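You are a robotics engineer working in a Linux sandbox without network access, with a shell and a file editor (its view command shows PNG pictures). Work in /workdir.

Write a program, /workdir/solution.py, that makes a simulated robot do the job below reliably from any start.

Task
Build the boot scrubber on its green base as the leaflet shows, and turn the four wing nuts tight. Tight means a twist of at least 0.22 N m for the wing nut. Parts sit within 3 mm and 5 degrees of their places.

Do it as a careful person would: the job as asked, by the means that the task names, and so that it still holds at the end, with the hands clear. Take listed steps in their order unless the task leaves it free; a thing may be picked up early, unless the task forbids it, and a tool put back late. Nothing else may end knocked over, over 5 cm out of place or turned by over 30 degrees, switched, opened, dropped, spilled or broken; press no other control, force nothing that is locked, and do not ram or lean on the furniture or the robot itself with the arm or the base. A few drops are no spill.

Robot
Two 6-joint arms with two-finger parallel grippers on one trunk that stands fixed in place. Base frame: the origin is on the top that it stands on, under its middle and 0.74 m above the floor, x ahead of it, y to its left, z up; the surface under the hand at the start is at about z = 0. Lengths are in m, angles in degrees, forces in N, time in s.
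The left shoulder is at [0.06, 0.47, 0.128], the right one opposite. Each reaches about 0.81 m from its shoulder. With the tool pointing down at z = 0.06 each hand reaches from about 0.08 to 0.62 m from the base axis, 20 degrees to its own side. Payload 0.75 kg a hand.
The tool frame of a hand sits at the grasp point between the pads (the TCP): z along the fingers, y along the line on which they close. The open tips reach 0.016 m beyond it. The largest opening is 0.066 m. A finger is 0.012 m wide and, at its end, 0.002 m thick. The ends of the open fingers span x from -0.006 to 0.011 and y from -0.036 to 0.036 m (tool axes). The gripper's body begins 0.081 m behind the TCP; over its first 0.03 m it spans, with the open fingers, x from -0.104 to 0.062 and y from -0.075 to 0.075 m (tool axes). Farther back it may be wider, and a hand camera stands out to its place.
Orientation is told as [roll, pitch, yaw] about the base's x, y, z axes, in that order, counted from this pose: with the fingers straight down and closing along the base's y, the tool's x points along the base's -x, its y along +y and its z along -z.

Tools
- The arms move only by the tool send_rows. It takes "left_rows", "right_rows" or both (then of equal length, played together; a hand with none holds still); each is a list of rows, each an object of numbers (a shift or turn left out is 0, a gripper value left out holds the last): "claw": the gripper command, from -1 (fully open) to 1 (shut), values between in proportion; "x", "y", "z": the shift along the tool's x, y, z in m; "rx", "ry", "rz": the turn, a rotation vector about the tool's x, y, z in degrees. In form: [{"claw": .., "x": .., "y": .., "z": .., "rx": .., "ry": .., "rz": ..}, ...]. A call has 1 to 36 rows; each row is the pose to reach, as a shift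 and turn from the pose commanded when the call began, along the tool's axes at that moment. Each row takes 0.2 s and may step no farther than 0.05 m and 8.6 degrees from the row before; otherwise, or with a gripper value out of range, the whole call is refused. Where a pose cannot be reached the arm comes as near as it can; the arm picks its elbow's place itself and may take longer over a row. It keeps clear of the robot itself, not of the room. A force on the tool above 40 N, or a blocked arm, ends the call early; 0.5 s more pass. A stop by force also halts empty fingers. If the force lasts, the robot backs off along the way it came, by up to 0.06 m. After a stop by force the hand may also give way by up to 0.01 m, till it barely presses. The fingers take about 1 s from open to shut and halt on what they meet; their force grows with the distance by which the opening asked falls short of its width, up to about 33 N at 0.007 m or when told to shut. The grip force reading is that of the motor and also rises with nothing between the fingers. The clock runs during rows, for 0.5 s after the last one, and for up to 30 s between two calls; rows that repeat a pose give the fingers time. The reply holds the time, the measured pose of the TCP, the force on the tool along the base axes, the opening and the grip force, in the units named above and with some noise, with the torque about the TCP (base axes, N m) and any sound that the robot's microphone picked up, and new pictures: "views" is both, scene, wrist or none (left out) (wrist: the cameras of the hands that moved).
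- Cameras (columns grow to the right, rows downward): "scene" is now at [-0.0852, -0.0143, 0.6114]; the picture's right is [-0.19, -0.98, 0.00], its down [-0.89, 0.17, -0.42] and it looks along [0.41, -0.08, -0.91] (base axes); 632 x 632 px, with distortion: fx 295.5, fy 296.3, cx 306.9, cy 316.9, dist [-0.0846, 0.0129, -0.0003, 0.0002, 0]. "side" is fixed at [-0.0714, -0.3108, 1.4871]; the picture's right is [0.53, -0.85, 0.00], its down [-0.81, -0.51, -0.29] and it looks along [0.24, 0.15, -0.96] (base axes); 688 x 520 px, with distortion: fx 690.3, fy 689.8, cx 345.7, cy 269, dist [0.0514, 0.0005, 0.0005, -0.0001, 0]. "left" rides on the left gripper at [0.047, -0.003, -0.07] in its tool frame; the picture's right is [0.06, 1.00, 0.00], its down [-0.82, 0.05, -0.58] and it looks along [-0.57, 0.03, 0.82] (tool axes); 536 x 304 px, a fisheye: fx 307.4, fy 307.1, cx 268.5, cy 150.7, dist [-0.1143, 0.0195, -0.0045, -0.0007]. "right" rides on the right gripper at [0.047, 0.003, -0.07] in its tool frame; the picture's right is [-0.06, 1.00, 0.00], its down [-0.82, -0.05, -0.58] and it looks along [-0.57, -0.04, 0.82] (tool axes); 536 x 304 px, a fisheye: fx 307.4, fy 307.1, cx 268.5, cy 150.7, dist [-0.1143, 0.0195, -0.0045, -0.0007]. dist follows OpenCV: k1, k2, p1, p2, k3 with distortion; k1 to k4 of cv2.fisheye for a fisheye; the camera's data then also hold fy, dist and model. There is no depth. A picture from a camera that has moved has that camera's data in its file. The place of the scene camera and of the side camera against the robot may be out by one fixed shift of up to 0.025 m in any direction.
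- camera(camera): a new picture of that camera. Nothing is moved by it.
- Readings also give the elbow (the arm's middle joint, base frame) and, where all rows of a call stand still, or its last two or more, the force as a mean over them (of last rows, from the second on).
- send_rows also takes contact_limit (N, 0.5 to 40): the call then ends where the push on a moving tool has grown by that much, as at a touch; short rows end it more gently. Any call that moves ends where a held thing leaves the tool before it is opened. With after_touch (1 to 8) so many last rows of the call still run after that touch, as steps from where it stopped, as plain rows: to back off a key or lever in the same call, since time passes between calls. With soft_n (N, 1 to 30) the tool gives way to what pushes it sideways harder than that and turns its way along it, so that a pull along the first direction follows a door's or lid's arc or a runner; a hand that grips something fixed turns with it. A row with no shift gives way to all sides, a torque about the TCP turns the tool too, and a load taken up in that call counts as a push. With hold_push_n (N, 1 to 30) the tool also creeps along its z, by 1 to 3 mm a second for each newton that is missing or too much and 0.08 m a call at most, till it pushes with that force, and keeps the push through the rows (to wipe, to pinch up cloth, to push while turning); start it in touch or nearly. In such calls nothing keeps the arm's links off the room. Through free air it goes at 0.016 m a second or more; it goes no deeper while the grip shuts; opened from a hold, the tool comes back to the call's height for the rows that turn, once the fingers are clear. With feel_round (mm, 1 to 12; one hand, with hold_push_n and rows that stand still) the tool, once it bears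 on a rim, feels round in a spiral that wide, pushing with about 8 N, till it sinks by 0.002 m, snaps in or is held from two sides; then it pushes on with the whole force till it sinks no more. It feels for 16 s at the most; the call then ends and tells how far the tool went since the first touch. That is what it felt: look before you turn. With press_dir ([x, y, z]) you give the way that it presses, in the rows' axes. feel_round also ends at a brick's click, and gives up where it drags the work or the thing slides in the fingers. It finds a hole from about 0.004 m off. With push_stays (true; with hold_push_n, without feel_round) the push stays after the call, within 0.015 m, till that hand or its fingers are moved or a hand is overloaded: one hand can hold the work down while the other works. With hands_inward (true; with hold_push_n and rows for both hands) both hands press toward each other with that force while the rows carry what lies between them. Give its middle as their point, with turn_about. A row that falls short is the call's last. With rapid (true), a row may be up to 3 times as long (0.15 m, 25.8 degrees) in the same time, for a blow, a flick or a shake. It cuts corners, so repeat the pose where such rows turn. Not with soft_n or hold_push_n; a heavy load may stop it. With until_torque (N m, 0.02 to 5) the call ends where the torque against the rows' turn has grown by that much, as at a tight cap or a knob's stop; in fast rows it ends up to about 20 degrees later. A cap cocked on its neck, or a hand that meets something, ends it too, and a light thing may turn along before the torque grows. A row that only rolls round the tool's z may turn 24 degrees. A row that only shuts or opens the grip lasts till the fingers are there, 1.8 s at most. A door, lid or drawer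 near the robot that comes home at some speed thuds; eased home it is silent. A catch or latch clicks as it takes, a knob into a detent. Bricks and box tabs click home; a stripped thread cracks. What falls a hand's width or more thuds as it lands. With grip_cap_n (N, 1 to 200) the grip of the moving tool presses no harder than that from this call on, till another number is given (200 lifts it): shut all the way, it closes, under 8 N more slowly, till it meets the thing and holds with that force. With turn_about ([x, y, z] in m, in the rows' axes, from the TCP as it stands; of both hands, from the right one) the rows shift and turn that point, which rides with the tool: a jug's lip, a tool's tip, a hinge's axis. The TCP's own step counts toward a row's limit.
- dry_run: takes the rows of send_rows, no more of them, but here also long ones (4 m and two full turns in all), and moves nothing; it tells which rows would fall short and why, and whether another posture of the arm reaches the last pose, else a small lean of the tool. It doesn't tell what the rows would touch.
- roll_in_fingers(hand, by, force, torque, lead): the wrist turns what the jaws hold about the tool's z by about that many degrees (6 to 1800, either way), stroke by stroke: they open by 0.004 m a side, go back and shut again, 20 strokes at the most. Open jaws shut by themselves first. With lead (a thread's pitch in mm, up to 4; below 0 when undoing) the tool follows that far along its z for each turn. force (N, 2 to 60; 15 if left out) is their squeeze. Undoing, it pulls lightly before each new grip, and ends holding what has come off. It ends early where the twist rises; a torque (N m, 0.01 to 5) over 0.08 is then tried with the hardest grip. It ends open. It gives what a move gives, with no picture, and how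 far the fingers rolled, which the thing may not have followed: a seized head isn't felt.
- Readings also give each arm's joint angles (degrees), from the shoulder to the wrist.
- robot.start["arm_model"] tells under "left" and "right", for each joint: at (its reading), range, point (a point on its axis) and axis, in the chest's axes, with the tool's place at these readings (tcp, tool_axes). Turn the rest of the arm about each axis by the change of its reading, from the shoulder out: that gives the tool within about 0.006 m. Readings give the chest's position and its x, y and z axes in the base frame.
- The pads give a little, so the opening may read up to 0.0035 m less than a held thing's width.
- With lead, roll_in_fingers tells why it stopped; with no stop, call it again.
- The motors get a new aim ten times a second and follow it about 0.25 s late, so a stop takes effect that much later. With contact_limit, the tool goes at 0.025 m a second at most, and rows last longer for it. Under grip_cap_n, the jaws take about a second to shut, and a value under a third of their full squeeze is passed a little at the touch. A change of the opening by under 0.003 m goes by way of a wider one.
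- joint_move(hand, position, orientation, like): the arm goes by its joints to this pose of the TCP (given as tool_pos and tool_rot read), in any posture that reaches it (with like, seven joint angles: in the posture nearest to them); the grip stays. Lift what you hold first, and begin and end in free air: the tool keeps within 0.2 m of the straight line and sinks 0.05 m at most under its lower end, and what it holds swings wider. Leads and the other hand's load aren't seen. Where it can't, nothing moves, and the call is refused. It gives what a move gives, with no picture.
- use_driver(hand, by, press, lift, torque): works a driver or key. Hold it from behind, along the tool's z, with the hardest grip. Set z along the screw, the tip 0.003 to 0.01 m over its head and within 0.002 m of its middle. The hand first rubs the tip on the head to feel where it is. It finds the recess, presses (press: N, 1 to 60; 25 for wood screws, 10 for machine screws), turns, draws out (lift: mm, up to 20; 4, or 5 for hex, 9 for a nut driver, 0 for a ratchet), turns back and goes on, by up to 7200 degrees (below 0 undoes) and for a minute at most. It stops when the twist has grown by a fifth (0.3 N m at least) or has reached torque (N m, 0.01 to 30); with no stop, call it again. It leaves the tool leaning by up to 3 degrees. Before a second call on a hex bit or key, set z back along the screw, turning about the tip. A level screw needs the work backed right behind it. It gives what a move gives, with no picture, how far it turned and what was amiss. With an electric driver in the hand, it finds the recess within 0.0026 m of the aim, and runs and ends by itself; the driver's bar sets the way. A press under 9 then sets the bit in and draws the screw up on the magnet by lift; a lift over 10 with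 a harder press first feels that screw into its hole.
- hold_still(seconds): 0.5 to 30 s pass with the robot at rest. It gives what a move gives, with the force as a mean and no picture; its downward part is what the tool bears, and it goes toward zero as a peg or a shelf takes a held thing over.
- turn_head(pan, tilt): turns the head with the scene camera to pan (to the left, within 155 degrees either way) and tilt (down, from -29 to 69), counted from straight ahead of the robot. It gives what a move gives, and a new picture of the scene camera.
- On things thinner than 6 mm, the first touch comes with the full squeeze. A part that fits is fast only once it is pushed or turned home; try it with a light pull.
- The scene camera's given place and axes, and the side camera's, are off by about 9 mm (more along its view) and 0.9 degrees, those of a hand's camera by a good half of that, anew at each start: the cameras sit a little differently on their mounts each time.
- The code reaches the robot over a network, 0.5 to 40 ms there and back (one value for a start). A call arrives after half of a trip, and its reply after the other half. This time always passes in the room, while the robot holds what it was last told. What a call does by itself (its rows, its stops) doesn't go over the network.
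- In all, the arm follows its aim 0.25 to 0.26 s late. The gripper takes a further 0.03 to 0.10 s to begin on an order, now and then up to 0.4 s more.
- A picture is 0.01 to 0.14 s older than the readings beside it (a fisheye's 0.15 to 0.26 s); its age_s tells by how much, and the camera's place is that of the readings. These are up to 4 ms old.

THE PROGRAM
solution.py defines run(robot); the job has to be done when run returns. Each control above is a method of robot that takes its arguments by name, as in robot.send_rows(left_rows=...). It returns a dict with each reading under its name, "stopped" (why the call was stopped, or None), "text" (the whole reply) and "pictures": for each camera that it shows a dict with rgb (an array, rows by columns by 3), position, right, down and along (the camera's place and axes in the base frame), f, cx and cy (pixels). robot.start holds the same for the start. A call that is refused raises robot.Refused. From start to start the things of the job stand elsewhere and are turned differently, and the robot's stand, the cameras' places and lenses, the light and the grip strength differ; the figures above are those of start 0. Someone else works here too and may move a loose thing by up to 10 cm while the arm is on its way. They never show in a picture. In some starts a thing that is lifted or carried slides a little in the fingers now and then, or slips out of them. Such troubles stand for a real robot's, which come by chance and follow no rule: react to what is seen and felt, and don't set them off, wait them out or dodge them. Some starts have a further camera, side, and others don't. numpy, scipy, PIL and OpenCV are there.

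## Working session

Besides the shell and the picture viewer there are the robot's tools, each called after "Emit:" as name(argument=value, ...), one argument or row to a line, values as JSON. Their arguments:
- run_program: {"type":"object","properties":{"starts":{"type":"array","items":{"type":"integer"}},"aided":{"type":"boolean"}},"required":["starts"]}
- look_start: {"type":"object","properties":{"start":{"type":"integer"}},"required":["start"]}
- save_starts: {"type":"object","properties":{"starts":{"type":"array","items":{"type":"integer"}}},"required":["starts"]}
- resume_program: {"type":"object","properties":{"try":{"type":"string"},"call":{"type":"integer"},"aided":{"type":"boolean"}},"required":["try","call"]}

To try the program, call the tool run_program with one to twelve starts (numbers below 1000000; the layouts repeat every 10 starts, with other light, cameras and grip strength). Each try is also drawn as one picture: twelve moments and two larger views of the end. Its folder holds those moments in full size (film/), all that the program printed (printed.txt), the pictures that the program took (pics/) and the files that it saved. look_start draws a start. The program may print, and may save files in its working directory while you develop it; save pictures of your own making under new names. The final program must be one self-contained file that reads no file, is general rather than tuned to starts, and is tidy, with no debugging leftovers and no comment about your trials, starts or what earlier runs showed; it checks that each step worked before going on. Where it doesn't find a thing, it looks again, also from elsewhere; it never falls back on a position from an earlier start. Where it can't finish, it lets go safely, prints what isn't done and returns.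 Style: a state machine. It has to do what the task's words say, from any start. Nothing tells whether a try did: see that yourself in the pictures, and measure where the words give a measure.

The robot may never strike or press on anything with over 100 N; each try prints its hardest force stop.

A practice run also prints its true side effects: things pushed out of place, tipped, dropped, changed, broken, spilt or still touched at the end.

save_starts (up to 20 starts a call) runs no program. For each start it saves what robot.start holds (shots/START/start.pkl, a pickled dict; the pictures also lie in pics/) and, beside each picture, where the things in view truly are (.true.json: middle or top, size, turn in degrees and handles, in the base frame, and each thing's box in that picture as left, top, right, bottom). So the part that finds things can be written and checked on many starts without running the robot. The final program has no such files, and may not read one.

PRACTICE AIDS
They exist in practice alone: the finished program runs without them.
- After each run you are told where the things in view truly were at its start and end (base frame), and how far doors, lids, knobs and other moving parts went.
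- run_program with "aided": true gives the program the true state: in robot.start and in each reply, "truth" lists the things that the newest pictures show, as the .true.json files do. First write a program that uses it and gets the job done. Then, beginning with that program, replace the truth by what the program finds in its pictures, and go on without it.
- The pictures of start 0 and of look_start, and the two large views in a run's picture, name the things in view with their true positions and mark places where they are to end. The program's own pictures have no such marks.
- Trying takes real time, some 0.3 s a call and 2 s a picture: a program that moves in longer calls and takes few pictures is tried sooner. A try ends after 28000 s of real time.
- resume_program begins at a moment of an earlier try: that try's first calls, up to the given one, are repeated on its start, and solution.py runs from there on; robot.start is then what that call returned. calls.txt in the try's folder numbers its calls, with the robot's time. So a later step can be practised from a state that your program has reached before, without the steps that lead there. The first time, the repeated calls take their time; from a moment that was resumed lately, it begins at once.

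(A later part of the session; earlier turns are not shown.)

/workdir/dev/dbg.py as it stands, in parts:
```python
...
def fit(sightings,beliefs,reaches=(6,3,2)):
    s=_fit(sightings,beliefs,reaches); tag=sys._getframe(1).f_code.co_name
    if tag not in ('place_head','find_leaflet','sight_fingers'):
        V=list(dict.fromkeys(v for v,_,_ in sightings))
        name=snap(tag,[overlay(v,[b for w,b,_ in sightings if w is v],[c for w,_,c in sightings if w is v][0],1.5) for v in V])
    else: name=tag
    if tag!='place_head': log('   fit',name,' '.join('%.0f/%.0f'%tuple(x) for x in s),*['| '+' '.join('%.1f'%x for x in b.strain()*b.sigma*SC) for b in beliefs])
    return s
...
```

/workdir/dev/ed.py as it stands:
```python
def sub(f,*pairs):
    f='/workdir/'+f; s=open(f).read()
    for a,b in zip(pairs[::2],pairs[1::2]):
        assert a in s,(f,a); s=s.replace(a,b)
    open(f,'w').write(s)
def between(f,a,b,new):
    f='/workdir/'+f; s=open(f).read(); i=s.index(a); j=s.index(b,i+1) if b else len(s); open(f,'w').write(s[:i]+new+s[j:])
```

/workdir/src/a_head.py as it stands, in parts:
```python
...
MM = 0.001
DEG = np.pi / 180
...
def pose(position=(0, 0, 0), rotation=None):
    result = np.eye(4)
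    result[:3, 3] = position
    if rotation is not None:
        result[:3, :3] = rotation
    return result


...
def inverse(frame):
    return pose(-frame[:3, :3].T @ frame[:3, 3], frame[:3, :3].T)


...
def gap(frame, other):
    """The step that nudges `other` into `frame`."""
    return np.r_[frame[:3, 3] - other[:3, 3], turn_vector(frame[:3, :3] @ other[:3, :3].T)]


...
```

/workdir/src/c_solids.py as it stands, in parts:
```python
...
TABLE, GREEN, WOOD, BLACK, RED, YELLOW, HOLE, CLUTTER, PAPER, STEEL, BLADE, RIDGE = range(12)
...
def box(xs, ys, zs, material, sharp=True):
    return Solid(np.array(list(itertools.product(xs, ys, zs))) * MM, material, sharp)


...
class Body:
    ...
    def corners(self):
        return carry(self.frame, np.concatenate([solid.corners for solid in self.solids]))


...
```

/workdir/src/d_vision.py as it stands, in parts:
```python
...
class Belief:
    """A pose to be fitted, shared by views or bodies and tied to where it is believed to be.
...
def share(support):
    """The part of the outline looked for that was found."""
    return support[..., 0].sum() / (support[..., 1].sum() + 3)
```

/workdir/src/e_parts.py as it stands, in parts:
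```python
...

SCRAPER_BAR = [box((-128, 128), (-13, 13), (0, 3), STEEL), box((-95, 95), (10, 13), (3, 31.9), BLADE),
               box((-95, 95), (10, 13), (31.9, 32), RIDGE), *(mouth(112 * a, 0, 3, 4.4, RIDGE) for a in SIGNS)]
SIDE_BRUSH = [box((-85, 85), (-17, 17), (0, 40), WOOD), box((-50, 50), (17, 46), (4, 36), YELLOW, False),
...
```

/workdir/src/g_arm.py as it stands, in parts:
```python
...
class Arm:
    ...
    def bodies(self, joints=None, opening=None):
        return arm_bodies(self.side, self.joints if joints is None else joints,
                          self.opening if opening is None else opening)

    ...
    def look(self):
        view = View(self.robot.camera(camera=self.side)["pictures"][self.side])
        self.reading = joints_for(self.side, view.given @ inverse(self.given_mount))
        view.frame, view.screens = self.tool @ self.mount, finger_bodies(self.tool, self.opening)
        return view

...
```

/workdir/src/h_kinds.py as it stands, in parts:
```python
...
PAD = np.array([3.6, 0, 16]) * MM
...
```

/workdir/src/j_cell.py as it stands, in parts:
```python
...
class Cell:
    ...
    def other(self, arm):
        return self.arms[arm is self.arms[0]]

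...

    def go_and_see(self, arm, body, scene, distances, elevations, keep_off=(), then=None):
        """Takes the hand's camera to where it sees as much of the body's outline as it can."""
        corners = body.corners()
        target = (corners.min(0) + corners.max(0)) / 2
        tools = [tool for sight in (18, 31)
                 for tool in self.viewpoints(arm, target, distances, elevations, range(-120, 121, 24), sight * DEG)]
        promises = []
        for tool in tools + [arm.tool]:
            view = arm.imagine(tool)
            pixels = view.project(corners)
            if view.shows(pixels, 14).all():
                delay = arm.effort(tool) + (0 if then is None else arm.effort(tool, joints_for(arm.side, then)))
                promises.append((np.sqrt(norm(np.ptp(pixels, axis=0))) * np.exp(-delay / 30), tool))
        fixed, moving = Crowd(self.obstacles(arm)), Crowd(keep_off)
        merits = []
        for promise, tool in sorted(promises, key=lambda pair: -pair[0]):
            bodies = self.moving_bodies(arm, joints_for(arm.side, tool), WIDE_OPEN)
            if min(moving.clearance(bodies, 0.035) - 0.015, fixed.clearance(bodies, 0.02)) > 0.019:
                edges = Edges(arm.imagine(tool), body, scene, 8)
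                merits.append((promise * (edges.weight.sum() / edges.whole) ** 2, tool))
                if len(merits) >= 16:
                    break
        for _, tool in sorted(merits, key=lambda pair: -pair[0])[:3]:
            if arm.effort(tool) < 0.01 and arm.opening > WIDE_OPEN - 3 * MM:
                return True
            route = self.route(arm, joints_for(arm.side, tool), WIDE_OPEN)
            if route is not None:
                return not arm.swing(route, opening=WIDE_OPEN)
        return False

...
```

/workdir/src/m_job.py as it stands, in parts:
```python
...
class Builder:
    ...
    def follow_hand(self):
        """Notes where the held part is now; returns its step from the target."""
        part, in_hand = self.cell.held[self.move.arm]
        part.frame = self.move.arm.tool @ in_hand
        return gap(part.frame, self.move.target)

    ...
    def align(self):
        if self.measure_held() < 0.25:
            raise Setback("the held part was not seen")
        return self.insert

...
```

```bash
cd /workdir; cat src/k_plan* src/m_job*; cat dev/dbg.py dev/e8.py dev/mk.py dev/ed.py
```

```text
# ---------------------------------------------------------------- choosing the next move

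class Move:
    """One arm takes a part with a grip to a target pose: a seat on the base, or a spot on the table."""

    def __init__(self, arm, part, grip, target, seat=None):
        self.arm, self.part, self.grip, self.target, self.seat = arm, part, grip, target, seat


def backed_off(tool, distance=0.055):
    return tool @ pose(-Z * distance)


def release_opening(grip):
    return grip.width + 4 * MM


class Planner:
    def __init__(self, cell):
        self.cell, self.bench = cell, cell.bench

    def hand_room(self, arm, crowd, tools, opening):
        """The least room that the hand has at the poses; below zero if one is out of reach."""
        if not all(map(arm.reaches, tools)):
            return -1.0
        return min(crowd.clearance(arm.bodies(joints_for(arm.side, tool), opening)[3:], 8 * MM) for tool in tools)

    def can_take(self, arm, crowd, frame, grip):
        tool = frame @ grip.tool
        return self.hand_room(arm, crowd, [tool, backed_off(tool)], grip.opening) > 2.5 * MM

    def hover_height(self, kind, target):
        """How far over its seat a part is brought before it is lowered."""
        return max(kind.peg, 0.05) + 0.014 + FEET - target[2, 3]

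    def seatings(self, arm, kind, grip, crowd):
        """Where the arm can set a part held with the grip: (cost, seat, target), best first."""
        found = []
        for seat, spin in itertools.product(self.bench.free_seats(kind), kind.turns):
            target = self.bench.seat_frame(kind, seat) @ spin
            tools = [raised(target @ grip.tool, height) for height in (0, self.hover_height(kind, target))]
            if arm.reaches(tools[0]) and arm.reaches(raised(tools[1], 0.01)):
                joints = joints_for(arm.side, tools[1])
                stretch = max(0, 45 * DEG - joints[2]) / (10 * DEG)
                found.append((stretch + abs(joints[5]) / (90 * DEG), seat, target, tools))
        for cost, seat, target, tools in sorted(found, key=lambda entry: entry[0]):
            room = self.hand_room(arm, crowd, tools, release_opening(grip))
            if room > (3 * MM if kind is SPACER else 0):
                return cost, seat, target
        return None

    def direct_grips(self, kind):
        return [grip for grip in kind.grips if grip.tilt <= (0 if kind is NUT else 17 * DEG)]

    def direct(self, parts, arms):
        """The best move that takes one of the parts straight to a seat, or None."""
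        best = (np.inf, None)
        for part, arm in itertools.product(parts, arms):
            crowd = Crowd(self.cell.obstacles(arm, part))
            for grip in self.direct_grips(part.kind):
                tool = part.frame @ grip.tool
                if grip.cost >= best[0] or not arm.reaches(tool):
                    continue
                cost = grip.cost + abs(joints_for(arm.side, tool)[5]) / (150 * DEG)
                if cost < best[0] and self.can_take(arm, crowd, part.frame, grip):
                    seating = self.seatings(arm, part.kind, grip, crowd)
                    if seating and cost + seating[0] < best[0]:
                        best = cost + seating[0], Move(arm, part, grip, seating[2], seating[1])
        return best[1]

    def spot_for(self, arm, part, grip, onward=True):
        """A pose on the table where the arm can put the part, and from where it can go on to a seat."""
        crowds = {each: Crowd(self.cell.obstacles(each, part)) for each in self.cell.arms}
        things = Crowd(self.bench.bodies(part) + ROOM[1:] + [each.bodies()[0] for each in self.cell.arms])
        takers = [(each, hold) for each in self.cell.arms for hold in self.direct_grips(part.kind)[:12]
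                  if onward and self.seatings(each, part.kind, hold, crowds[each])]
        spots, room = self.bench.free_spots()
        stretch = [norm(spots - SHOULDERS[each.side]) for each in {arm, *(each for each, _ in takers[:1])}]
        cost = np.maximum(np.max(stretch, 0), 0.42) + 0.2 * norm(spots - part.frame[:3, 3]) - np.minimum(room, 0.08)
        for spot in spots[np.argsort(cost)[:70]]:
            frames = [flat_pose(*spot, yaw) for yaw in np.arange(0, 360, 22.5) * DEG]
            frames = [frame for frame in frames if arm.reaches(frame @ grip.tool, 5 * DEG)]
            for frame in sorted(frames, key=lambda frame: abs(joints_for(arm.side, frame @ grip.tool)[3:] * (1, 0, 1)).sum()):
                if (things.clearance([Body(part.solids, frame)], 0.02) >= 0.018
                        and self.can_take(arm, crowds[arm], frame, grip)
                        and (not onward or any(each.reaches(frame @ hold.tool, 9 * DEG)
                                               and self.can_take(each, crowds[each], frame, hold)
                                               for each, hold in takers))):
                    return frame
        return None

    def relay(self, parts, arms):
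        """A move that brings one of the parts to a better place on the table, or None."""
        takes = [(grip.cost + abs(joints_for(arm.side, part.frame @ grip.tool)[5]) / (150 * DEG), arm, part, grip)
                 for part, arm in itertools.product(parts, arms) for grip in part.kind.grips
                 if arm.reaches(part.frame @ grip.tool)]
        crowds = {(arm, part): Crowd(self.cell.obstacles(arm, part)) for part in parts for arm in arms}
        possible = (take[1:] for take in sorted(takes, key=lambda take: take[0])
                    if self.can_take(take[1], crowds[take[1:3]], take[2].frame, take[3]))
        for arm, part, grip in itertools.islice(possible, 4):
            target = self.spot_for(arm, part, grip)
            if target is not None:
                return Move(arm, part, grip, target)
        return None

    def best_move(self, parts, arms):
        return self.direct(parts, arms) or self.relay(parts, arms)


# ---------------------------------------------------------------- the job, as a state machine

class Builder:
    """Each state is a method that does one step, checks it and returns the next state."""

    def __init__(self, robot):
        self.cell = Cell(robot)
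        self.bench, self.arms, self.planner = self.cell.bench, self.cell.arms, Planner(self.cell)
        self.move, self.stock_step = None, None

    def run(self):
        state = self.get_ready
        while state:
            try:
                state = state()
            except Setback as setback:
                self.trouble = setback
                state = self.recover

    def get_ready(self):
        cell, bench = self.cell, self.bench
        for arm in self.arms:
            cell.park(arm)
            if not cell.sight_fingers(arm):
                raise Setback("the fingers were not seen")
        views = [cell.head_view(pan) for pan in (0, -38)]
        if not bench.find_base(views[0]):
            raise Setback("the base was not found")
        seen = inverse(bench.base.frame) @ views[0].frame
        bench.learn_head(views[0])
        bench.place_head(views[1])
        bench.find_leaflet(views)
        for arm in self.arms:
            if not cell.calibrate(arm):
                raise Setback("the arm could not be calibrated")
        cell.adjust()
        views[0].frame, bench.leaflet = bench.base.frame @ seen, []
        bench.learn_head(views[0])
        cell.survey()
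        return self.choose

    def choose(self):
        kinds = next((step for step in STEPS if any(map(self.bench.free_seats, step))), None)
        if kinds is None:
            return self.finish
        if kinds != self.stock_step and (NUT in kinds or SPACER in kinds or BAR in kinds):
            self.cell.survey()
        self.stock_step = kinds
        parts = [part for kind in kinds for part in self.bench.loose(kind)]
        self.move = self.planner.best_move(parts, self.arms)
        if self.move is None:
            raise Setback("no part can be taken")
        return self.inspect

    def inspect(self):
        """Measures the chosen part with the hand that is to take it."""
        arm, part = self.move.arm, self.move.part
        size = np.ptp(part.corners(), axis=0).max()
        distances = (0.16, 0.2, 0.25) if size < 0.1 else (0.2, 0.25, 0.3, 0.35)
        other = self.cell.other(arm)
        if Crowd(other.bodies()).clearance([part], 0.25) < 0.25:
            self.cell.park(other)
        if not self.cell.go_and_see(arm, part, self.bench.bodies(), distances, (48, 62, 76),
                                    other.bodies(), part.frame @ self.move.grip.tool):
            raise Setback("no view of the " + part.kind.name)
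        if not self.bench.pinpoint(arm.look(), part, 0.03):
            raise Setback("the %s is not where it was" % part.kind.name)
        self.move = self.planner.best_move([part], [arm])
        return self.grasp if self.move else self.choose

    def grasp(self):
        arm, part, grip = self.move.arm, self.move.part, self.move.grip
        tool = part.frame @ grip.tool
        self.cell.travel(arm, backed_off(tool), grip.opening)
        if agreement(arm.look(), part, self.bench.bodies()) < -0.3:
            raise Setback("the %s has been moved" % part.kind.name)
        arm.glide(backed_off(tool, 0.04), 0.05)
        arm.settle(backed_off(tool, 0.04), PAD[None], 1.5 * MM)
        if arm.glide(backed_off(tool, 0.005), 0.03, contact_limit=18):
            raise Setback("the fingers met something")
        arm.glide(tool, 0.015)
        if arm.settle(tool, PAD[None], 0.9 * MM, 2) > 2 * MM:
            raise Setback("the fingers did not get down")
        arm.set_opening(0)
        self.check_hold()
        slip = gap(inverse(tool) @ arm.tool, pose()) * (1, 0, 1, 0, 1, 0)
        self.cell.held[arm] = part, inverse(grip.tool @ nudged(pose(), slip))
        arm.load = part.kind.mass
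        arm.glide(raised(backed_off(tool, 0.05), 0.015), 0.06)
        self.check_hold()
        return self.lay_down if self.move.seat is None else self.bring

    def check_hold(self):
        if not -min(4.5 * MM, 0.6 * self.move.grip.width) < self.move.arm.opening - self.move.grip.width < 2.5 * MM:
            raise Setback("the %s is not held as it should be" % self.move.part.kind.name)

    def tool_for(self, height):
        """The tool's pose that has the held part at the given height over its target."""
        return raised(self.move.target, height) @ inverse(self.cell.held[self.move.arm][1])

    def follow_hand(self):
        """Notes where the held part is now; returns its step from the target."""
        part, in_hand = self.cell.held[self.move.arm]
        part.frame = self.move.arm.tool @ in_hand
        return gap(part.frame, self.move.target)

    def let_go(self, opening):
        arm = self.move.arm
        self.follow_hand()
        del self.cell.held[arm]
        arm.set_opening(opening)
        arm.load = 0.0

    def lay_down(self):
        arm = self.move.arm
        self.cell.travel(arm, self.tool_for(0.06))
        self.check_hold()
        arm.glide(self.tool_for(0.006), 0.05)
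        arm.glide(self.tool_for(-0.001), 0.015, free=False)
        self.let_go(self.move.grip.opening)
        self.move.part.frame = self.move.target
        arm.glide(backed_off(arm.tool, 0.06), 0.08)
        return self.choose

    def bring(self):
        arm, part, target = self.move.arm, self.move.part, self.move.target
        hover = self.planner.hover_height(part.kind, target)
        self.cell.travel(arm, self.tool_for(hover + 0.01))
        arm.glide(self.tool_for(hover), 0.03)
        self.check_hold()
        self.follow_hand()
        way = [body for height in (0, hover)
               for body in arm.bodies(joints_for(arm.side, self.tool_for(height)), WIDE_OPEN)[2:]]
        self.watching = self.cell.go_and_see(self.cell.other(arm), part, self.bench.bodies() + arm.bodies(),
                                             (0.2, 0.25, 0.3, 0.36, 0.44), (16, 28, 40), way + [part])
        return self.align

    def measure_held(self):
        """Measures the held part against the base with both hands' cameras."""
        arm, part, base = self.move.arm, self.move.part, self.bench.base
        views = [arm.look()] + [self.cell.other(arm).look()] * self.watching
        self.follow_hand()
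        hand = arm.bodies()
        views[0].screens = []
        scene = self.bench.bodies() + hand
        pad = arm.tool @ pose(PAD - Z * 4 * MM)
        fit([(view, base, scene) for view in views[1:]], [Belief(views[1:], 1 * MM, 0.2 * DEG)], (3, 2)) if self.watching else None
        beliefs = [Belief([views[0], part, *hand], 0.8 * MM, 0.2 * DEG, pad),
                   Belief([part], np.array([3, 0.3, 2]) * MM, np.array([0.5, 3, 0.3]) * DEG, pad),
                   *(Belief([view], 0.5 * MM, 0.1 * DEG) for view in views[1:])]
        support = fit([(view, body, scene) for view in views for body in (part, base)], beliefs, (7, 4, 3, 2))
        self.cell.held[arm] = part, inverse(arm.tool) @ part.frame
        return share(support[::2])

    def align(self):
        if self.measure_held() < 0.25:
            raise Setback("the held part was not seen")
        return self.insert

    def insert(self):
        arm, part, target = self.move.arm, self.move.part, self.move.target
        top = part.kind.peg + self.bench.base.frame[2, 3] - target[2, 3]
        holes = carry(self.cell.held[arm][1], part.kind.holes)
        arm.glide(self.tool_for(top + 0.006), 0.025)
        arm.glide(self.tool_for(top + 0.004), 0.01)
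        arm.glide(self.tool_for(top + 0.002), 0.01)
        arm.settle(self.tool_for(top + 0.002), holes, 0.6 * MM, 5)
        if part.kind is NUT:
            return self.screw
        arm.glide(self.tool_for(top - 0.007), 0.008, free=False)
        self.measure_held()
        miss = carry(part.frame, part.kind.holes) - carry(raised(target, top), part.kind.holes)
        if miss[:, 2].max() > -2.5 * MM:
            arm.glide(self.tool_for(top + 0.01), 0.02)
            return self.align
        return self.lower

    def lower(self):
        arm = self.move.arm
        if arm.glide(self.tool_for(0.003), 0.03, free=False, contact_limit=20):
            raise Setback("the part stuck on its way down")
        arm.glide(self.tool_for(-0.0015), 0.01, free=False)
        self.let_go(release_opening(self.move.grip))
        arm.glide(raised(arm.tool, self.planner.hover_height(self.move.part.kind, self.move.target) + 0.01), 0.06)
        return self.verify

    def verify(self):
        arm, part, base = self.move.arm, self.move.part, self.bench.base
        views = [arm.look()] + [self.cell.other(arm).look()] * self.watching
        part.frame = self.move.target
        scene = self.bench.bodies() + arm.bodies()
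        beliefs = [Belief([part], 2 * MM, 1.5 * DEG), *(Belief([view], 0.7 * MM, 0.15 * DEG) for view in views)]
        support = fit([(view, body, scene) for view in views for body in (part, base)], beliefs, (5, 3, 2))
        miss = gap(part.frame, self.move.target)
        part.seat, part.frame = self.move.seat, self.move.target
        return self.choose

    def screw(self):
        return None

    def recover(self):
        print(self.trouble)
        return None

    def finish(self):
        for arm in self.arms:
            self.cell.park(arm)
        return None


def run(robot):
    Builder(robot).run()
from lib import *
SC=np.array([1e3,1e3,1e3,1/DEG,1/DEG,1/DEG])
_log=[None]; CALLS=[0]; NOW=[0.0]; TRUTH={}; _n=[0]
def log(*a):
    if _log[0] is None: _log[0]=open('log.txt','a')
    print('[%d %.0f c%.0f]'%(CALLS[0],NOW[0],time.process_time()),*[np.round(x,2) if isinstance(x,(np.ndarray,float)) else x for x in a],file=_log[0],flush=True)
class Spy:
    def __init__(s,robot): s._r=robot; s.start=robot.start; s.Refused=robot.Refused; s.last=robot.start
    def __getattr__(s,name):
        f=getattr(s._r,name)
        def g(**k):
            r=f(**k); CALLS[0]+=1; NOW[0]=r.get('time_s',NOW[0]); s.last=r
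            if r.get('truth'): TRUTH['now']=r['truth']
            t=r.get('text','')
            if r.get('stopped') or 'out of reach' in t or any(not a.startswith(('left','right','chest','pictures','truth','text','head','time_s','stopped')) for a in r): log('!!',name,(r.get('stopped') or '')[:90],{a:b for a,b in r.items() if not a.startswith(('left','right','chest','pictures','truth','text','head','time_s','stopped'))},[a for a in r if 'reach' in a])
            return r
        return g
def overlay(view,bodies,scene,scale=1.0):
    im=cv2.resize(np.ascontiguousarray(view.rgb[...,::-1]),None,fx=scale,fy=scale,interpolation=cv2.INTER_CUBIC)
    for b in bodies:
        e=Edges(view,b,scene)
        if not len(e.points): continue
        off,tr=e.search(2)
        for p,o,t in zip(e.pixels,off,tr):
            c=(0,255,0) if t>0.25 and abs(o)<0.5 else (0,255,255) if t>0.25 and abs(o)<1 else (0,0,255) if t>0.25 else (255,0,255)
            q=(p+0.5)*scale-0.5; cv2.circle(im,(int(q[0]*8),int(q[1]*8)),6,c,-1,cv2.LINE_AA,3)
    return im
def snap(tag,ims):
    h=max(i.shape[0] for i in ims); name='d%03d_%d_%s.jpg'%(CALLS[0],_n[0],tag); _n[0]=(_n[0]+1)%10
    cv2.imwrite(name,np.hstack([np.pad(i,((0,h-i.shape[0]),(0,0),(0,0))) for i in ims]),[1,90]); return name
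_fit=fit
def fit(sightings,beliefs,reaches=(6,3,2)):
    s=_fit(sightings,beliefs,reaches); tag=sys._getframe(1).f_code.co_name
    if tag not in ('place_head','find_leaflet','sight_fingers'):
        V=list(dict.fromkeys(v for v,_,_ in sightings))
        name=snap(tag,[overlay(v,[b for w,b,_ in sightings if w is v],[c for w,_,c in sightings if w is v][0],1.5) for v in V])
    else: name=tag
    if tag!='place_head': log('   fit',name,' '.join('%.0f/%.0f'%tuple(x) for x in s),*['| '+' '.join('%.1f'%x for x in b.strain()*b.sigma*SC) for b in beliefs])
    return s
def truth_of(part):
    name=part.kind.name.split()[-2:]; c=carry(part.frame,(lambda p:(p.min(0)+p.max(0))/2)(np.concatenate([s.corners for s in part.solids])))
    T=[t for t in TRUTH.get('now',[]) if name[0] in t['name']]
    if not T: return 'no truth'
    t=min(T,key=lambda t:norm(np.array(t['centre'])-c))
    return 'truth-est %s yaw %.1f'%(((np.array(t['centre'])-c)*1e3).round(1),wrap(t['yaw']*DEG-yaw_of(part.frame),np.pi/2)/DEG)
def setup(robot):
    cell=Cell(robot); bench=cell.bench
    for arm in cell.arms: cell.park(arm)
    for arm in cell.arms: log('fingers',cell.sight_fingers(arm))
    views=[cell.head_view(p) for p in (0,-38)]; log('base',bench.find_base(views[0]),bench.base.frame[:3,3]*1e3)
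    seen=inverse(bench.base.frame)@views[0].frame; bench.learn_head(views[0]); bench.place_head(views[1]); bench.find_leaflet(views)
    for arm in cell.arms: log('cal',cell.calibrate(arm))
    log('rms',cell.adjust(),bench.base.frame[:3,3]*1e3,yaw_of(bench.base.frame)/DEG)
    for arm in cell.arms:
        log(arm.side,arm.offsets/DEG,gap(inverse(arm.finger_sighting[0])@arm.mount,pose())*SC)
        for q,s,w in arm.base_sightings: log('   ',q/DEG,gap(tool_pose(arm.side,q+arm.offsets),bench.base.frame@s@inverse(arm.mount))*SC)
    views[0].frame=bench.base.frame@seen; bench.learn_head(views[0]); bench.leaflet=[]
    cell.survey(); log([(p.kind.name[:7],*(p.frame[:2,3]*1e3).round().astype(int).tolist()) for p in bench.parts])
    return cell
def save_state(b):
    c=b.cell; B=b.bench
    pickle.dump(dict(arms=[(a.offsets,a.mount,a.trim,a.finger_sighting,a.base_sightings) for a in b.arms],base=B.base.frame,leaf=[l.frame for l in B.leaflet],head=(B.head_shift,B.head_turn),
        parts=[(p.kind.name,p.frame,p.seat) for p in B.parts],step=None if b.stock_step is None else STEPS.index(b.stock_step),calls=CALLS[0]),open('state_%d.pkl'%CALLS[0],'wb'))
def load_state(b,path):
    S=pickle.load(open(path,'rb')); B=b.bench; CALLS[0]=S['calls']
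    for a,s in zip(b.arms,S['arms']): a.offsets,a.mount,a.trim,a.finger_sighting,a.base_sightings=s; a.lose_aim()
    B.base=Body(BASE,S['base']); B.leaflet=[Body(LEAFLET,f) for f in S['leaf']]; B.head_shift,B.head_turn=S['head']; B.parts=[]
    for n,f,seat in S['parts']:
        p=Part([k for k in SEARCH_ORDER if k.name==n][0],f); p.seat=seat; B.parts.append(p)
    b.stock_step=None if S['step'] is None else STEPS[S['step']]
def wrap_log(cls,name,after):
    f=getattr(cls,name)
    def g(self,*a,**k):
        r=f(self,*a,**k); after(self,r,*a,**k); return r
    g.__name__=name; setattr(cls,name,g)
def _glide(arm,r,tool,*a,**k):
    if VERBOSE: log('     glide',arm.side[0],'z %.1f'%(tool[2,3]*1e3),'err',(gap(arm.tool,tool)*SC).round(1),'F',arm.reply[arm.side+'_wrist_force'],'o %.1f'%(arm.opening*1e3),'STOP' if r else '')
VERBOSE=True
wrap_log(Arm,'glide',_glide)
wrap_log(Cell,'survey',lambda c,r,*a,**k:log('stock',' '.join('%s(%d,%d)'%(p.kind.name[:3],*(p.frame[:2,3]*1e3)) for p in c.bench.parts if p.seat is None)))
wrap_log(Cell,'adjust',lambda c,r:log('adjust',r,c.bench.base.frame[:3,3]*1e3,yaw_of(c.bench.base.frame)/DEG))
wrap_log(Builder,'measure_held',lambda b,r:log('  held %.2f'%r,b.watching,'from target',(gap(b.move.part.frame,b.move.target)*SC).round(1),'in hand',(gap(inverse(b.move.grip.tool@b.cell.held[b.move.arm][1]),pose())*SC).round(1)))
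_ag=agreement
def agreement(view,body,scene):
    a=_ag(view,body,scene); log('   agree %.2f'%a,sys._getframe(1).f_code.co_name); return a
MOVES=[]
_send=Arm.send
def send(arm,aims,opening=None,**o):
    before=(NOW[0],arm.aim,arm.reading,arm.aim_known); r=_send(arm,aims,opening,**o)
    MOVES.append((arm.side,before,np.array(aims,np.float32),NOW[0],arm.reading,arm.load,bool(r),sys._getframe(1).f_locals.get('free',False),sys._getframe(1).f_locals.get('last'),arm.trim.copy(),o)); return r
Arm.send=send
def drive(robot,resume=None,until=None):
    import traceback
    robot=Spy(robot); t=time.time()
    if resume and 'left' not in robot.start.get('pictures',{}) or resume and 'right' not in robot.start['pictures'] or resume and 'left_tool_pos' not in robot.start:
        r=dict(robot._r.hold_still(seconds=0.5)); r['pictures']={s:robot._r.camera(camera=s)['pictures'][s] for s in SHOULDERS}; robot.start=r
    b=Builder(robot); state=b.get_ready
    if resume: load_state(b,resume); b.cell.adjust(); CALLS[0]+=3; state=b.choose
    while state:
        name=state.__name__
        if name=='choose': save_state(b)
        if until and until(b,name): break
        m=b.move; log('==',name,*([m.arm.side,m.part.kind.name,'seat',m.seat,'tilt %.0f'%(m.grip.tilt/DEG),(m.target[:2,3]*1e3).round()] if name in('inspect','grasp') else []))
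        try: state=state()
        except Setback as e: log('SETBACK',e); b.trouble=e; state=b.recover
        except Exception: log(traceback.format_exc()); print('CRASH'); break
    log('real %.0f'%(time.time()-t)); pickle.dump(MOVES,open('moves.pkl','wb')); return b
from dbg import *
def screw(self):
    arm,part,target=self.move.arm,self.move.part,self.move.target; other=self.cell.other(arm)
    top=part.kind.peg+self.bench.base.frame[2,3]-target[2,3]
    def note(tag):
        r=arm.reply; log(tag,'nut',(self.follow_hand()*SC)[:3].round(1),'twist %.1f'%(arm.reading[5]/DEG),'lag %.1f'%((arm.aim[5]-arm.reading[5])/DEG),'T',r[arm.side+'_wrist_torque'],'F',r[arm.side+'_wrist_force'],'o %.1f'%(arm.opening*1e3))
    def pic(tag): snap(tag,[overlay(arm.look(),[],[],1.5),overlay(other.look(),[],[],1.5)])
    arm.glide(self.tool_for(top-0.004),0.008,free=False); note('down'); pic('nut')
    if arm.reading[5]>-30*DEG: arm.roll(-90*DEG-arm.reading[5],12*DEG); note('back')
    for k in range(30):
        s=arm.roll(np.pi,15*DEG,until_torque=0.3); note('stroke %d'%k)
        if s: pic('tight'); break
        z=self.follow_hand()[2]
        if k in(0,1,3,10): pic('nut')
        arm.set_opening(0.05); arm.roll(-np.pi,23*DEG)
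        T=arm.tool; T[:3,3]+=raised(target,z)[:3,3]-carry(T,self.cell.held[arm][1][:3,3]); arm.glide(T,0.01); note('  open')
        arm.set_opening(0); T=arm.tool
        if k<2: arm.glide(raised(T,-0.002),0.01,free=False)
        note('  shut')
    arm.set_opening(0.05); arm.glide(raised(arm.tool,0.05)); pic('end')
    part.seat,part.frame=self.move.seat,target; del self.cell.held[arm]
    return None
Builder.screw=screw
def run(robot): drive(robot,RESUME)
RESUME=None
"""mk.py exp.py: builds a stand-alone solution.py from src + dev helpers + the experiment"""
import sys,re,glob
src=''.join(open(f).read() for f in sorted(glob.glob('/workdir/src/[a-z]_*.py')))
extra='''
import pickle,time,os,sys
np.set_printoptions(precision=3,suppress=True,linewidth=170)
R0=np.diag([-1.,1,-1])
def tool(r,side): return pose(r[side+'_tool_pos'],Rotation.from_euler('xyz',r[side+'_tool_rot'],degrees=True).as_matrix()@R0)
'''
for f in sys.argv[1:]:
    t=open(f).read().split("if __name__==")[0]
    extra+=re.sub(r'^from (lib|dbg|kin|t\d+|e\d+) import \*\n','',t,flags=re.M)
open('/workdir/solution.py','w').write(src+(extra if sys.argv[1:] else ''))
def sub(f,*pairs):
    f='/workdir/'+f; s=open(f).read()
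    for a,b in zip(pairs[::2],pairs[1::2]):
        assert a in s,(f,a); s=s.replace(a,b)
    open(f,'w').write(s)
def between(f,a,b,new):
    f='/workdir/'+f; s=open(f).read(); i=s.index(a); j=s.index(b,i+1) if b else len(s); open(f,'w').write(s[:i]+new+s[j:])
```

```bash
cd /workdir; ls runs | tail -20; tail -70 runs/013_start0/log.txt | cut -c1-220; ls runs/013_start0/*.pkl; tail -5 runs/013_start0/calls.txt | cut -c1-200
```

```text
004_start4
005_start20
005_start21
005_start22
006_start23
006_start24
006_start25
006_start26
006_start27
006_start28
006_start29
007_start21
007_start22
008_start21
009_start21
010_start21
011_start4
012_start4
013_start0
013_start4
[206 484 c9] == align
[208 484 c9]    fit d208_6_measure_held.jpg 129/146 | 1.1 0.4 1.4 -0.2 -0.3 -0.1
[208 484 c9]    fit d208_7_measure_held.jpg 0/0 0/0 36/47 129/145 | -0.0 -0.2 0.1 -0.0 -0.0 -0.0 | -0.2 -0.0 0.6 -0.0 -0.0 -0.0 | 0.2 0.1 0.1 -0.0 -0.0 -0.0
[208 484 c9]   held 0.72 True from target [ 0.2  0.2 26.7  0.2  0.  -0. ] in hand [-1.3  0.  -0.1 -0.1  0.1 -0. ]
[208 484 c9] == insert
[209 485 c9]      glide r z 49.0 err [ 0.3 -0.2  2.   0.4 -0.2 -0.1] F [1.0, -0.5, 1.5] o 26.9 
[210 487 c9]      glide r z 47.0 err [-0.3 -1.  -1.2 -0.2  0.3 -0.1] F [-2.3, -5.3, -0.8] o 26.9 
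[211 488 c9]      glide r z 45.0 err [ 0.2 -0.5 -0.6 -0.2  0.2 -0.1] F [-0.8, -0.5, 0.5] o 26.9 
[212 489 c9]      glide r z 45.0 err [ 0.7 -0.3 -0.5 -0.1  0.  -0. ] F [2.8, 3.2, -2.4] o 26.9 
[213 490 c9]      glide r z 45.0 err [-0.7  0.3 -0.3 -0.1 -0.1  0.1] F [3.2, 3.6, -2.1] o 26.9 
[214 492 c9]      glide r z 45.0 err [-0.3 -0.2 -0.2  0.2 -0.1 -0. ] F [3.9, 3.3, -1.8] o 26.9 
[215 494 c9]      glide r z 36.0 err [ 1.  -0.   1.2  0.1 -0.1 -0. ] F [0.2, 0.0, 1.4] o 26.9 
[217 494 c9]    fit d217_8_measure_held.jpg 120/132 | 1.1 0.3 1.4 -0.2 -0.3 -0.1
[217 494 c9]    fit d217_9_measure_held.jpg 0/0 0/0 19/23 121/132 | 0.0 -0.2 -0.1 -0.0 0.0 -0.0 | 0.5 -0.0 -0.5 -0.0 0.1 -0.0 | 0.2 0.0 0.1 -0.0 -0.1 -0.0
[217 494 c9]   held 0.72 True from target [0.4 0.  8.7 0.1 0.  0.1] in hand [-0.8  0.2 -0.7 -0.1  0.1 -0.1]
[217 494 c9] == lower
[218 496 c9]      glide r z 31.4 err [ 0.6 -0.3  1.5 -0.   0.   0. ] F [0.7, -0.7, 1.3] o 26.9 
[219 498 c9]      glide r z 26.9 err [ 0.5 -0.2  2.4  0.1 -0.1  0. ] F [0.4, -1.6, 4.0] o 26.9 
[221 502 c9]      glide r z 94.0 err [-0.4 -0.4 -2.3 -0.3  0.1 -0. ] F [1.1, 0.3, -2.2] o 32.0 
[221 502 c9] == verify
[223 502 c9]    fit d223_0_verify.jpg 0/0 0/0 12/14 130/139 | 0.5 -0.2 -0.3 0.1 -0.3 0.1 | 0.0 0.0 0.0 0.0 0.0 0.0 | 0.5 0.4 1.2 -0.2 -0.1 -0.1
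[223 502 c9] == choose
[230 529 c10] stock sid(287,-344) sid(284,-448) cov(226,-572) scr(261,373) scr(513,107) spa(395,-620) spa(470,-256) spa(579,-103) spa(419,-384) win(391,-544) win(439,-168) win(719,-211) win(487,-372)
[230 529 c10] == inspect left scraper bar seat None tilt 0 [140.   0.]
[233 540 c10]    fit d233_1_pinpoint.jpg 246/327 | 7.0 5.2 -4.3 0.2 -0.0 0.5
[233 540 c10]    fit d233_2_pinpoint.jpg 156/339 | -2.2 -2.1 0.0 0.0 0.0 0.5
[233 540 c10] == grasp left scraper bar seat None tilt 0 [140.   0.]
[235 548 c10]      glide l z 65.7 err [ 0.2 -0.7  0.7 -0.2 -0.4 -0.3] F [0.5, -0.2, 1.3] o 21.8 
[236 551 c10]      glide l z 30.7 err [-0.9 -0.6  1.2 -0.6 -0.   0.9] F [0.9, -0.3, 1.5] o 21.8 
[237 552 c10]      glide l z 25.7 err [ 0.3 -1.   0.8  0.   0.1 -0.4] F [0.2, 0.0, 2.2] o 21.8 
[238 554 c10]      glide l z 25.7 err [ 0.6 -0.4  0.   0.   0.1 -0.2] F [1.1, -0.6, 0.8] o 21.8 
[240 558 c10]      glide l z 90.7 err [ 0.2  0.9 -0.4  0.1  0.   0.3] F [0.6, 0.9, -3.1] o 3.2 
[240 558 c10] == lay_down
[242 568 c10]      glide l z 36.0 err [-0.6  0.3 -0.9  0.3  0.  -0.2] F [-0.5, -0.2, -0.4] o 3.2 
[243 570 c10]      glide l z 29.0 err [-0.6 -0.3 -2.2  0.2  0.  -0.3] F [0.2, -1.2, 0.9] o 3.2 
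[245 573 c10]      glide l z 86.7 err [ 0.5  0.8  1.6  0.  -0.   0.1] F [-1.1, 0.8, -2.8] o 21.4 
[245 573 c10] == choose
[245 573 c10] == inspect right scraper bar seat 0 tilt 0 [ 248. -149.]
[250 599 c11]    fit d250_3_pinpoint.jpg 214/340 | -1.3 3.4 -2.1 0.1 0.0 0.4
[250 599 c11]    fit d250_4_pinpoint.jpg 138/342 | 1.2 -4.8 -1.8 -0.0 -0.0 0.6
[250 599 c11] == grasp right scraper bar seat 0 tilt 0 [ 248. -149.]
[252 606 c11]      glide r z 68.0 err [-0.6  0.1 -0.  -0.2  0.1  0. ] F [1.6, 0.6, 2.2] o 21.4 
[253 609 c11]      glide r z 33.0 err [-0.3 -0.1  0.7  0.4  0.1 -0. ] F [-0.5, 0.8, 1.7] o 21.4 
[254 611 c11]      glide r z 28.0 err [-0.4 -0.3  0.  -0.   0.1 -0. ] F [0.8, -1.1, 0.9] o 21.4 
[256 614 c11]      glide r z 93.0 err [-0.5  1.   2.2  0.5 -0.1  0.1] F [-1.5, -1.3, -4.2] o 3.2 
[256 614 c11] == bring
[258 620 c11]      glide r z 162.8 err [-0.5 -0.2  0.3  0.1  0.1 -0. ] F [0.9, 0.0, 0.8] o 3.2 
[260 634 c11] == align
[262 634 c11]    fit d262_5_measure_held.jpg 139/168 | 0.5 -0.1 -0.3 0.0 0.1 0.1
[262 634 c11]    fit d262_6_measure_held.jpg 0/0 0/0 87/170 138/166 | -0.0 0.2 0.2 0.0 -0.0 0.0 | -0.4 0.0 1.5 0.1 -0.4 0.0 | 0.0 0.0 0.0 0.0 0.0 -0.0
[262 634 c11]   held 0.50 True from target [ -2.7   0.3 107.    0.2   0.1   0. ] in hand [ 0.1 -0.1  1.5  0.2  0.3  0. ]
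[262 634 c11] == insert
[263 635 c11]      glide r z 158.6 err [-0.6  0.3 -3.4 -0.5  0.3 -0. ] F [-1.0, -2.0, -1.1] o 3.2 
[264 637 c11]      glide r z 156.6 err [-0.6  0.3 -1.1 -0.5  0.2  0.1] F [1.7, 3.7, -1.4] o 3.2 
[265 638 c11]      glide r z 154.6 err [ 0.4  2.4  1.4  0.3 -0.2  0.1] F [2.1, 5.1, -0.7] o 3.2 
[266 639 c11]      glide r z 154.6 err [-0.2 -0.8 -0.2  0.3 -0.2  0.1] F [2.4, 3.8, -0.6] o 3.2 
[267 640 c11]      glide r z 154.6 err [-0.3 -0.  -1.7  0.   0.2  0.1] F [-3.2, -4.5, -3.3] o 3.2 
[268 642 c11]      glide r z 154.6 err [ 0.7  0.3 -0.2 -0.1 -0.1 -0.4] F [0.1, -0.2, -2.0] o 3.2 
[269 643 c11]      glide r z 154.6 err [ 0.4  0.8  1.5  0.3 -0.2 -0.3] F [3.4, 4.6, -0.5] o 3.2 
[270 644 c11]      glide r z 154.6 err [-0.4 -0.3  0.4  0.1  0.  -0.2] F [-0.5, 1.6, 0.0] o 3.2 
[271 647 c11]      glide r z 145.6 err [ 0.2  0.5  0.1  0.  -0.1 -0.1] F [0.9, 0.8, 0.9] o 3.2 
[273 647 c11]    fit d273_7_measure_held.jpg 128/156 | 0.5 -0.1 -0.2 0.0 0.1 0.0
[273 647 c11]    fit d273_8_measure_held.jpg 0/0 0/0 84/164 130/156 | -0.0 0.1 0.1 0.0 -0.0 -0.0 | -0.3 0.0 0.8 0.2 -0.3 -0.0 | 0.0 -0.0 0.0 0.0 0.0 -0.0
[273 647 c11]   held 0.50 True from target [-0.6  1.  91.4  0.2 -0.2 -0.1] in hand [-0.3 -0.1  2.4  0.4  0.6  0. ]
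[273 647 c11] == lower
[274 650 c11] !! send_rows stopped in row 9 (right hand): the force on the tool changed by as much as was asked; the commanded pose now lies on the row's line, as far along as the tool got {"right joints allow a turn abo
[274 650 c11]      glide r z 57.6 err [ 0.  -1.  74.1 -0.2 -0.3 -0. ] F [-0.7, -2.6, -2.9] o 3.2 stopped in row 9 (right hand): the force on the tool changed by as much as was asked; the commanded pose now lies on the ro
[274 650 c11] SETBACK the part stuck on its way down
[274 650 c11] == recover
[274 650 c11] real 664
runs/013_start0/state_114.pkl
runs/013_start0/state_129.pkl
runs/013_start0/state_160.pkl
runs/013_start0/state_177.pkl
runs/013_start0/state_223.pkl
runs/013_start0/state_245.pkl
runs/013_start0/state_47.pkl
runs/013_start0/state_79.pkl
270 644.2 s send_rows
271 647.2 s send_rows
272 647.2 s camera
273 647.2 s camera
274 649.7 s send_rows
```

View /workdir/start0/pics/000_scene.png

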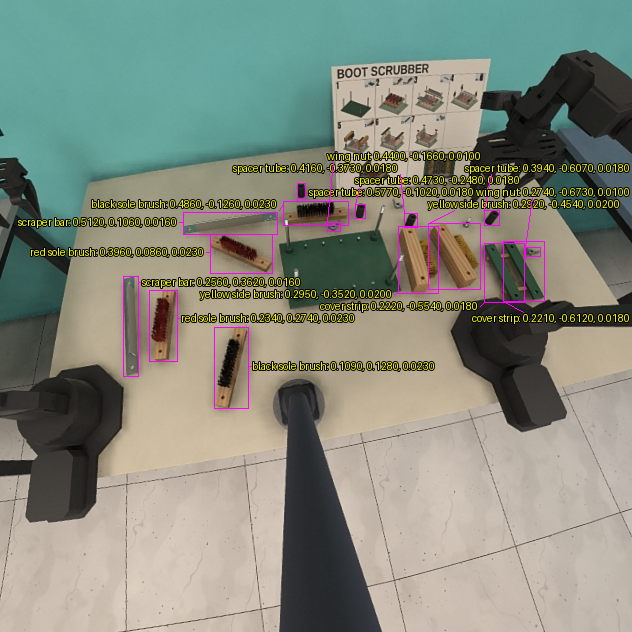

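```bash
cd /workdir/dev; grep -n "joints allow" ../runs/013_start0/log.txt | head -2 | cut -c1-900; python3 - <<'E'
from ed import *
sub('src/e_parts.py','box((-95, 95), (10, 13), (3, 31.9), BLADE)','box((-91, 91), (10, 13), (3, 31.9), BLADE)','box((-95, 95), (10, 13), (31.9, 32), RIDGE)','box((-91, 91), (10, 13), (31.9, 32), RIDGE)')
between('src/m_job.py','    def measure_held(self):','    def align(self):','''    def look_at_work(self):
        """Pictures of the work from both hands, each with the things that it may show."""
        arm, base = self.move.arm, self.bench.base
        views = [arm.look()] + ([self.cell.other(arm).look()] if self.watching else [])
        scenes = [self.bench.bodies(), self.bench.bodies() + arm.bodies()]
        return list(zip(views, scenes))

    def measure_held(self):
        """Measures the held part against the base with both hands' cameras."""
        arm, part, base = self.move.arm, self.move.part, self.bench.base
        (own, _), *others = sights = self.look_at_work()
        self.follow_hand()
        for view, scene in others:
            fit([(view, base, scene)], [Belief([view], 1 * MM, 0.2 * DEG)], (3, 2))
        pad = arm.tool @ pose(PAD - Z * 4 * MM)
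        beliefs = [Belief([own, part, *own.screens], 0.8 * MM, 0.2 * DEG, pad),
                   Belief([part], np.array([3, 0.3, 2]) * MM, np.array([0.5, 3, 0.3]) * DEG, pad),
                   *(Belief([view], 0.5 * MM, 0.1 * DEG) for view, _ in others)]
        support = fit([(view, body, scene) for view, scene in sights for body in (part, base)], beliefs, (7, 4, 3, 2))
        self.cell.held[arm] = part, inverse(arm.tool) @ part.frame
        return share(support[::2])

''')
sub('src/m_job.py','''        views = [arm.look()] + [self.cell.other(arm).look()] * self.watching
        part.frame = self.move.target
        scene = self.bench.bodies() + arm.bodies()
        beliefs = [Belief([part], 2 * MM, 1.5 * DEG), *(Belief([view], 0.7 * MM, 0.15 * DEG) for view in views)]
        support = fit([(view, body, scene) for view in views for body in (part, base)], beliefs, (5, 3, 2))
        miss = gap(part.frame, self.move.target)
''','''        sights = self.look_at_work()
        part.frame = self.move.target
        beliefs = [Belief([part], 2 * MM, 1.5 * DEG), *(Belief([view], 0.7 * MM, 0.15 * DEG) for view, _ in sights)]
        support = fit([(view, body, scene) for view, scene in sights for body in (part, base)], beliefs, (5, 3, 2))
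        miss = gap(part.frame, self.move.target)
''',
'''(0.2, 0.25, 0.3, 0.36, 0.44), (16, 28, 40), way + [part])''','''(0.2, 0.25, 0.3, 0.36, 0.44), (16, 28, 40), way + [part],
                                             also=Body(part.solids, target).corners())''')
sub('src/j_cell.py','keep_off=(), then=None):','keep_off=(), then=None, also=np.zeros((0, 3))):','        corners = body.corners()\n        target = (corners','        corners = np.r_[body.corners(), also]\n        target = (corners')
sub('dev/e8.py','RESUME=None',"RESUME='/workdir/runs/013_start0/state_245.pkl'")
E
python3 mk.py dbg.py e8.py
```

```text
242:[274 650 c11] !! send_rows stopped in row 9 (right hand): the force on the tool changed by as much as was asked; the commanded pose now lies on the row's line, as far along as the tool got {"right joints allow a turn about the tool's z of": [200.0, -150.0]}
```

Emit:
resume_program(
  try="013_start0",
  call=245,
)

```text
start 0: the program ran to its end; ended at 1042 s after 219 calls; force stops 0; side effects: none; picture: runs/014_start0/film.png
truly, at the start (base frame, m): black sole brush middle [0.486, -0.126, 0.023], turned 177.0 degrees; red sole brush middle [0.396, 0.086, 0.023], turned -38.0 degrees; red sole brush middle [0.234, 0.274, 0.023], turned -96.0 degrees; black sole brush middle [0.109, 0.128, 0.023], turned -109.0 degrees; scraper bar middle [0.256, 0.362, 0.016], turned 6.0 degrees; yellow side brush middle [0.295, -0.352, 0.02], turned -97.0 degrees; cover strip middle [0.222, -0.554, 0.018], turned -91.0 degrees; scraper bar middle [0.512, 0.106, 0.016], turned -90.0 degrees; yellow side brush middle [0.292, -0.454, 0.02], turned -85.0 degrees; cover strip middle [0.221, -0.612, 0.018], turned -91.0 degrees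; spacer tube middle [0.577, -0.102, 0.018], turned -14.0 degrees; spacer tube middle [0.473, -0.248, 0.018], turned -33.0 degrees; spacer tube middle [0.394, -0.607, 0.018], turned 157.0 degrees; spacer tube middle [0.416, -0.373, 0.018], turned -97.0 degrees; wing nut middle [0.274, -0.673, 0.01], turned 61.0 degrees; wing nut middle [0.44, -0.166, 0.01], turned 98.0 degrees
truly, at the end (base frame, m): black sole brush middle [0.315, -0.219, 0.032], turned 90.0 degrees; red sole brush middle [0.315, -0.127, 0.032], turned -90.0 degrees; red sole brush middle [0.316, -0.172, 0.032], turned 90.0 degrees; black sole brush middle [0.316, -0.08, 0.032], turned 90.0 degrees; scraper bar middle [0.247, -0.15, 0.041], turned -90.0 degrees; yellow side brush middle [0.295, -0.352, 0.02], turned -97.0 degrees; cover strip middle [0.222, -0.554, 0.018], turned -91.0 degrees; scraper bar middle [0.383, -0.15, 0.041], turned 90.0 degrees; yellow side brush middle [0.292, -0.454, 0.02], turned -85.0 degrees; cover strip middle [0.221, -0.612, 0.018], turned -91.0 degrees; spacer tube middle [0.577, -0.102, 0.018], turned -14.0 degrees; spacer tube middle [0.383, -0.262, 0.047], turned -35.0 degrees; spacer tube middle [0.246, -0.038, 0.047], turned -110.0 degrees; spacer tube middle [0.416, -0.373, 0.018], turned -97.0 degrees; wing nut middle [0.274, -0.673, 0.01], turned 61.0 degrees; wing nut middle [0.44, -0.166, 0.01], turned 98.0 degrees
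the spacer tube is not where it was
```

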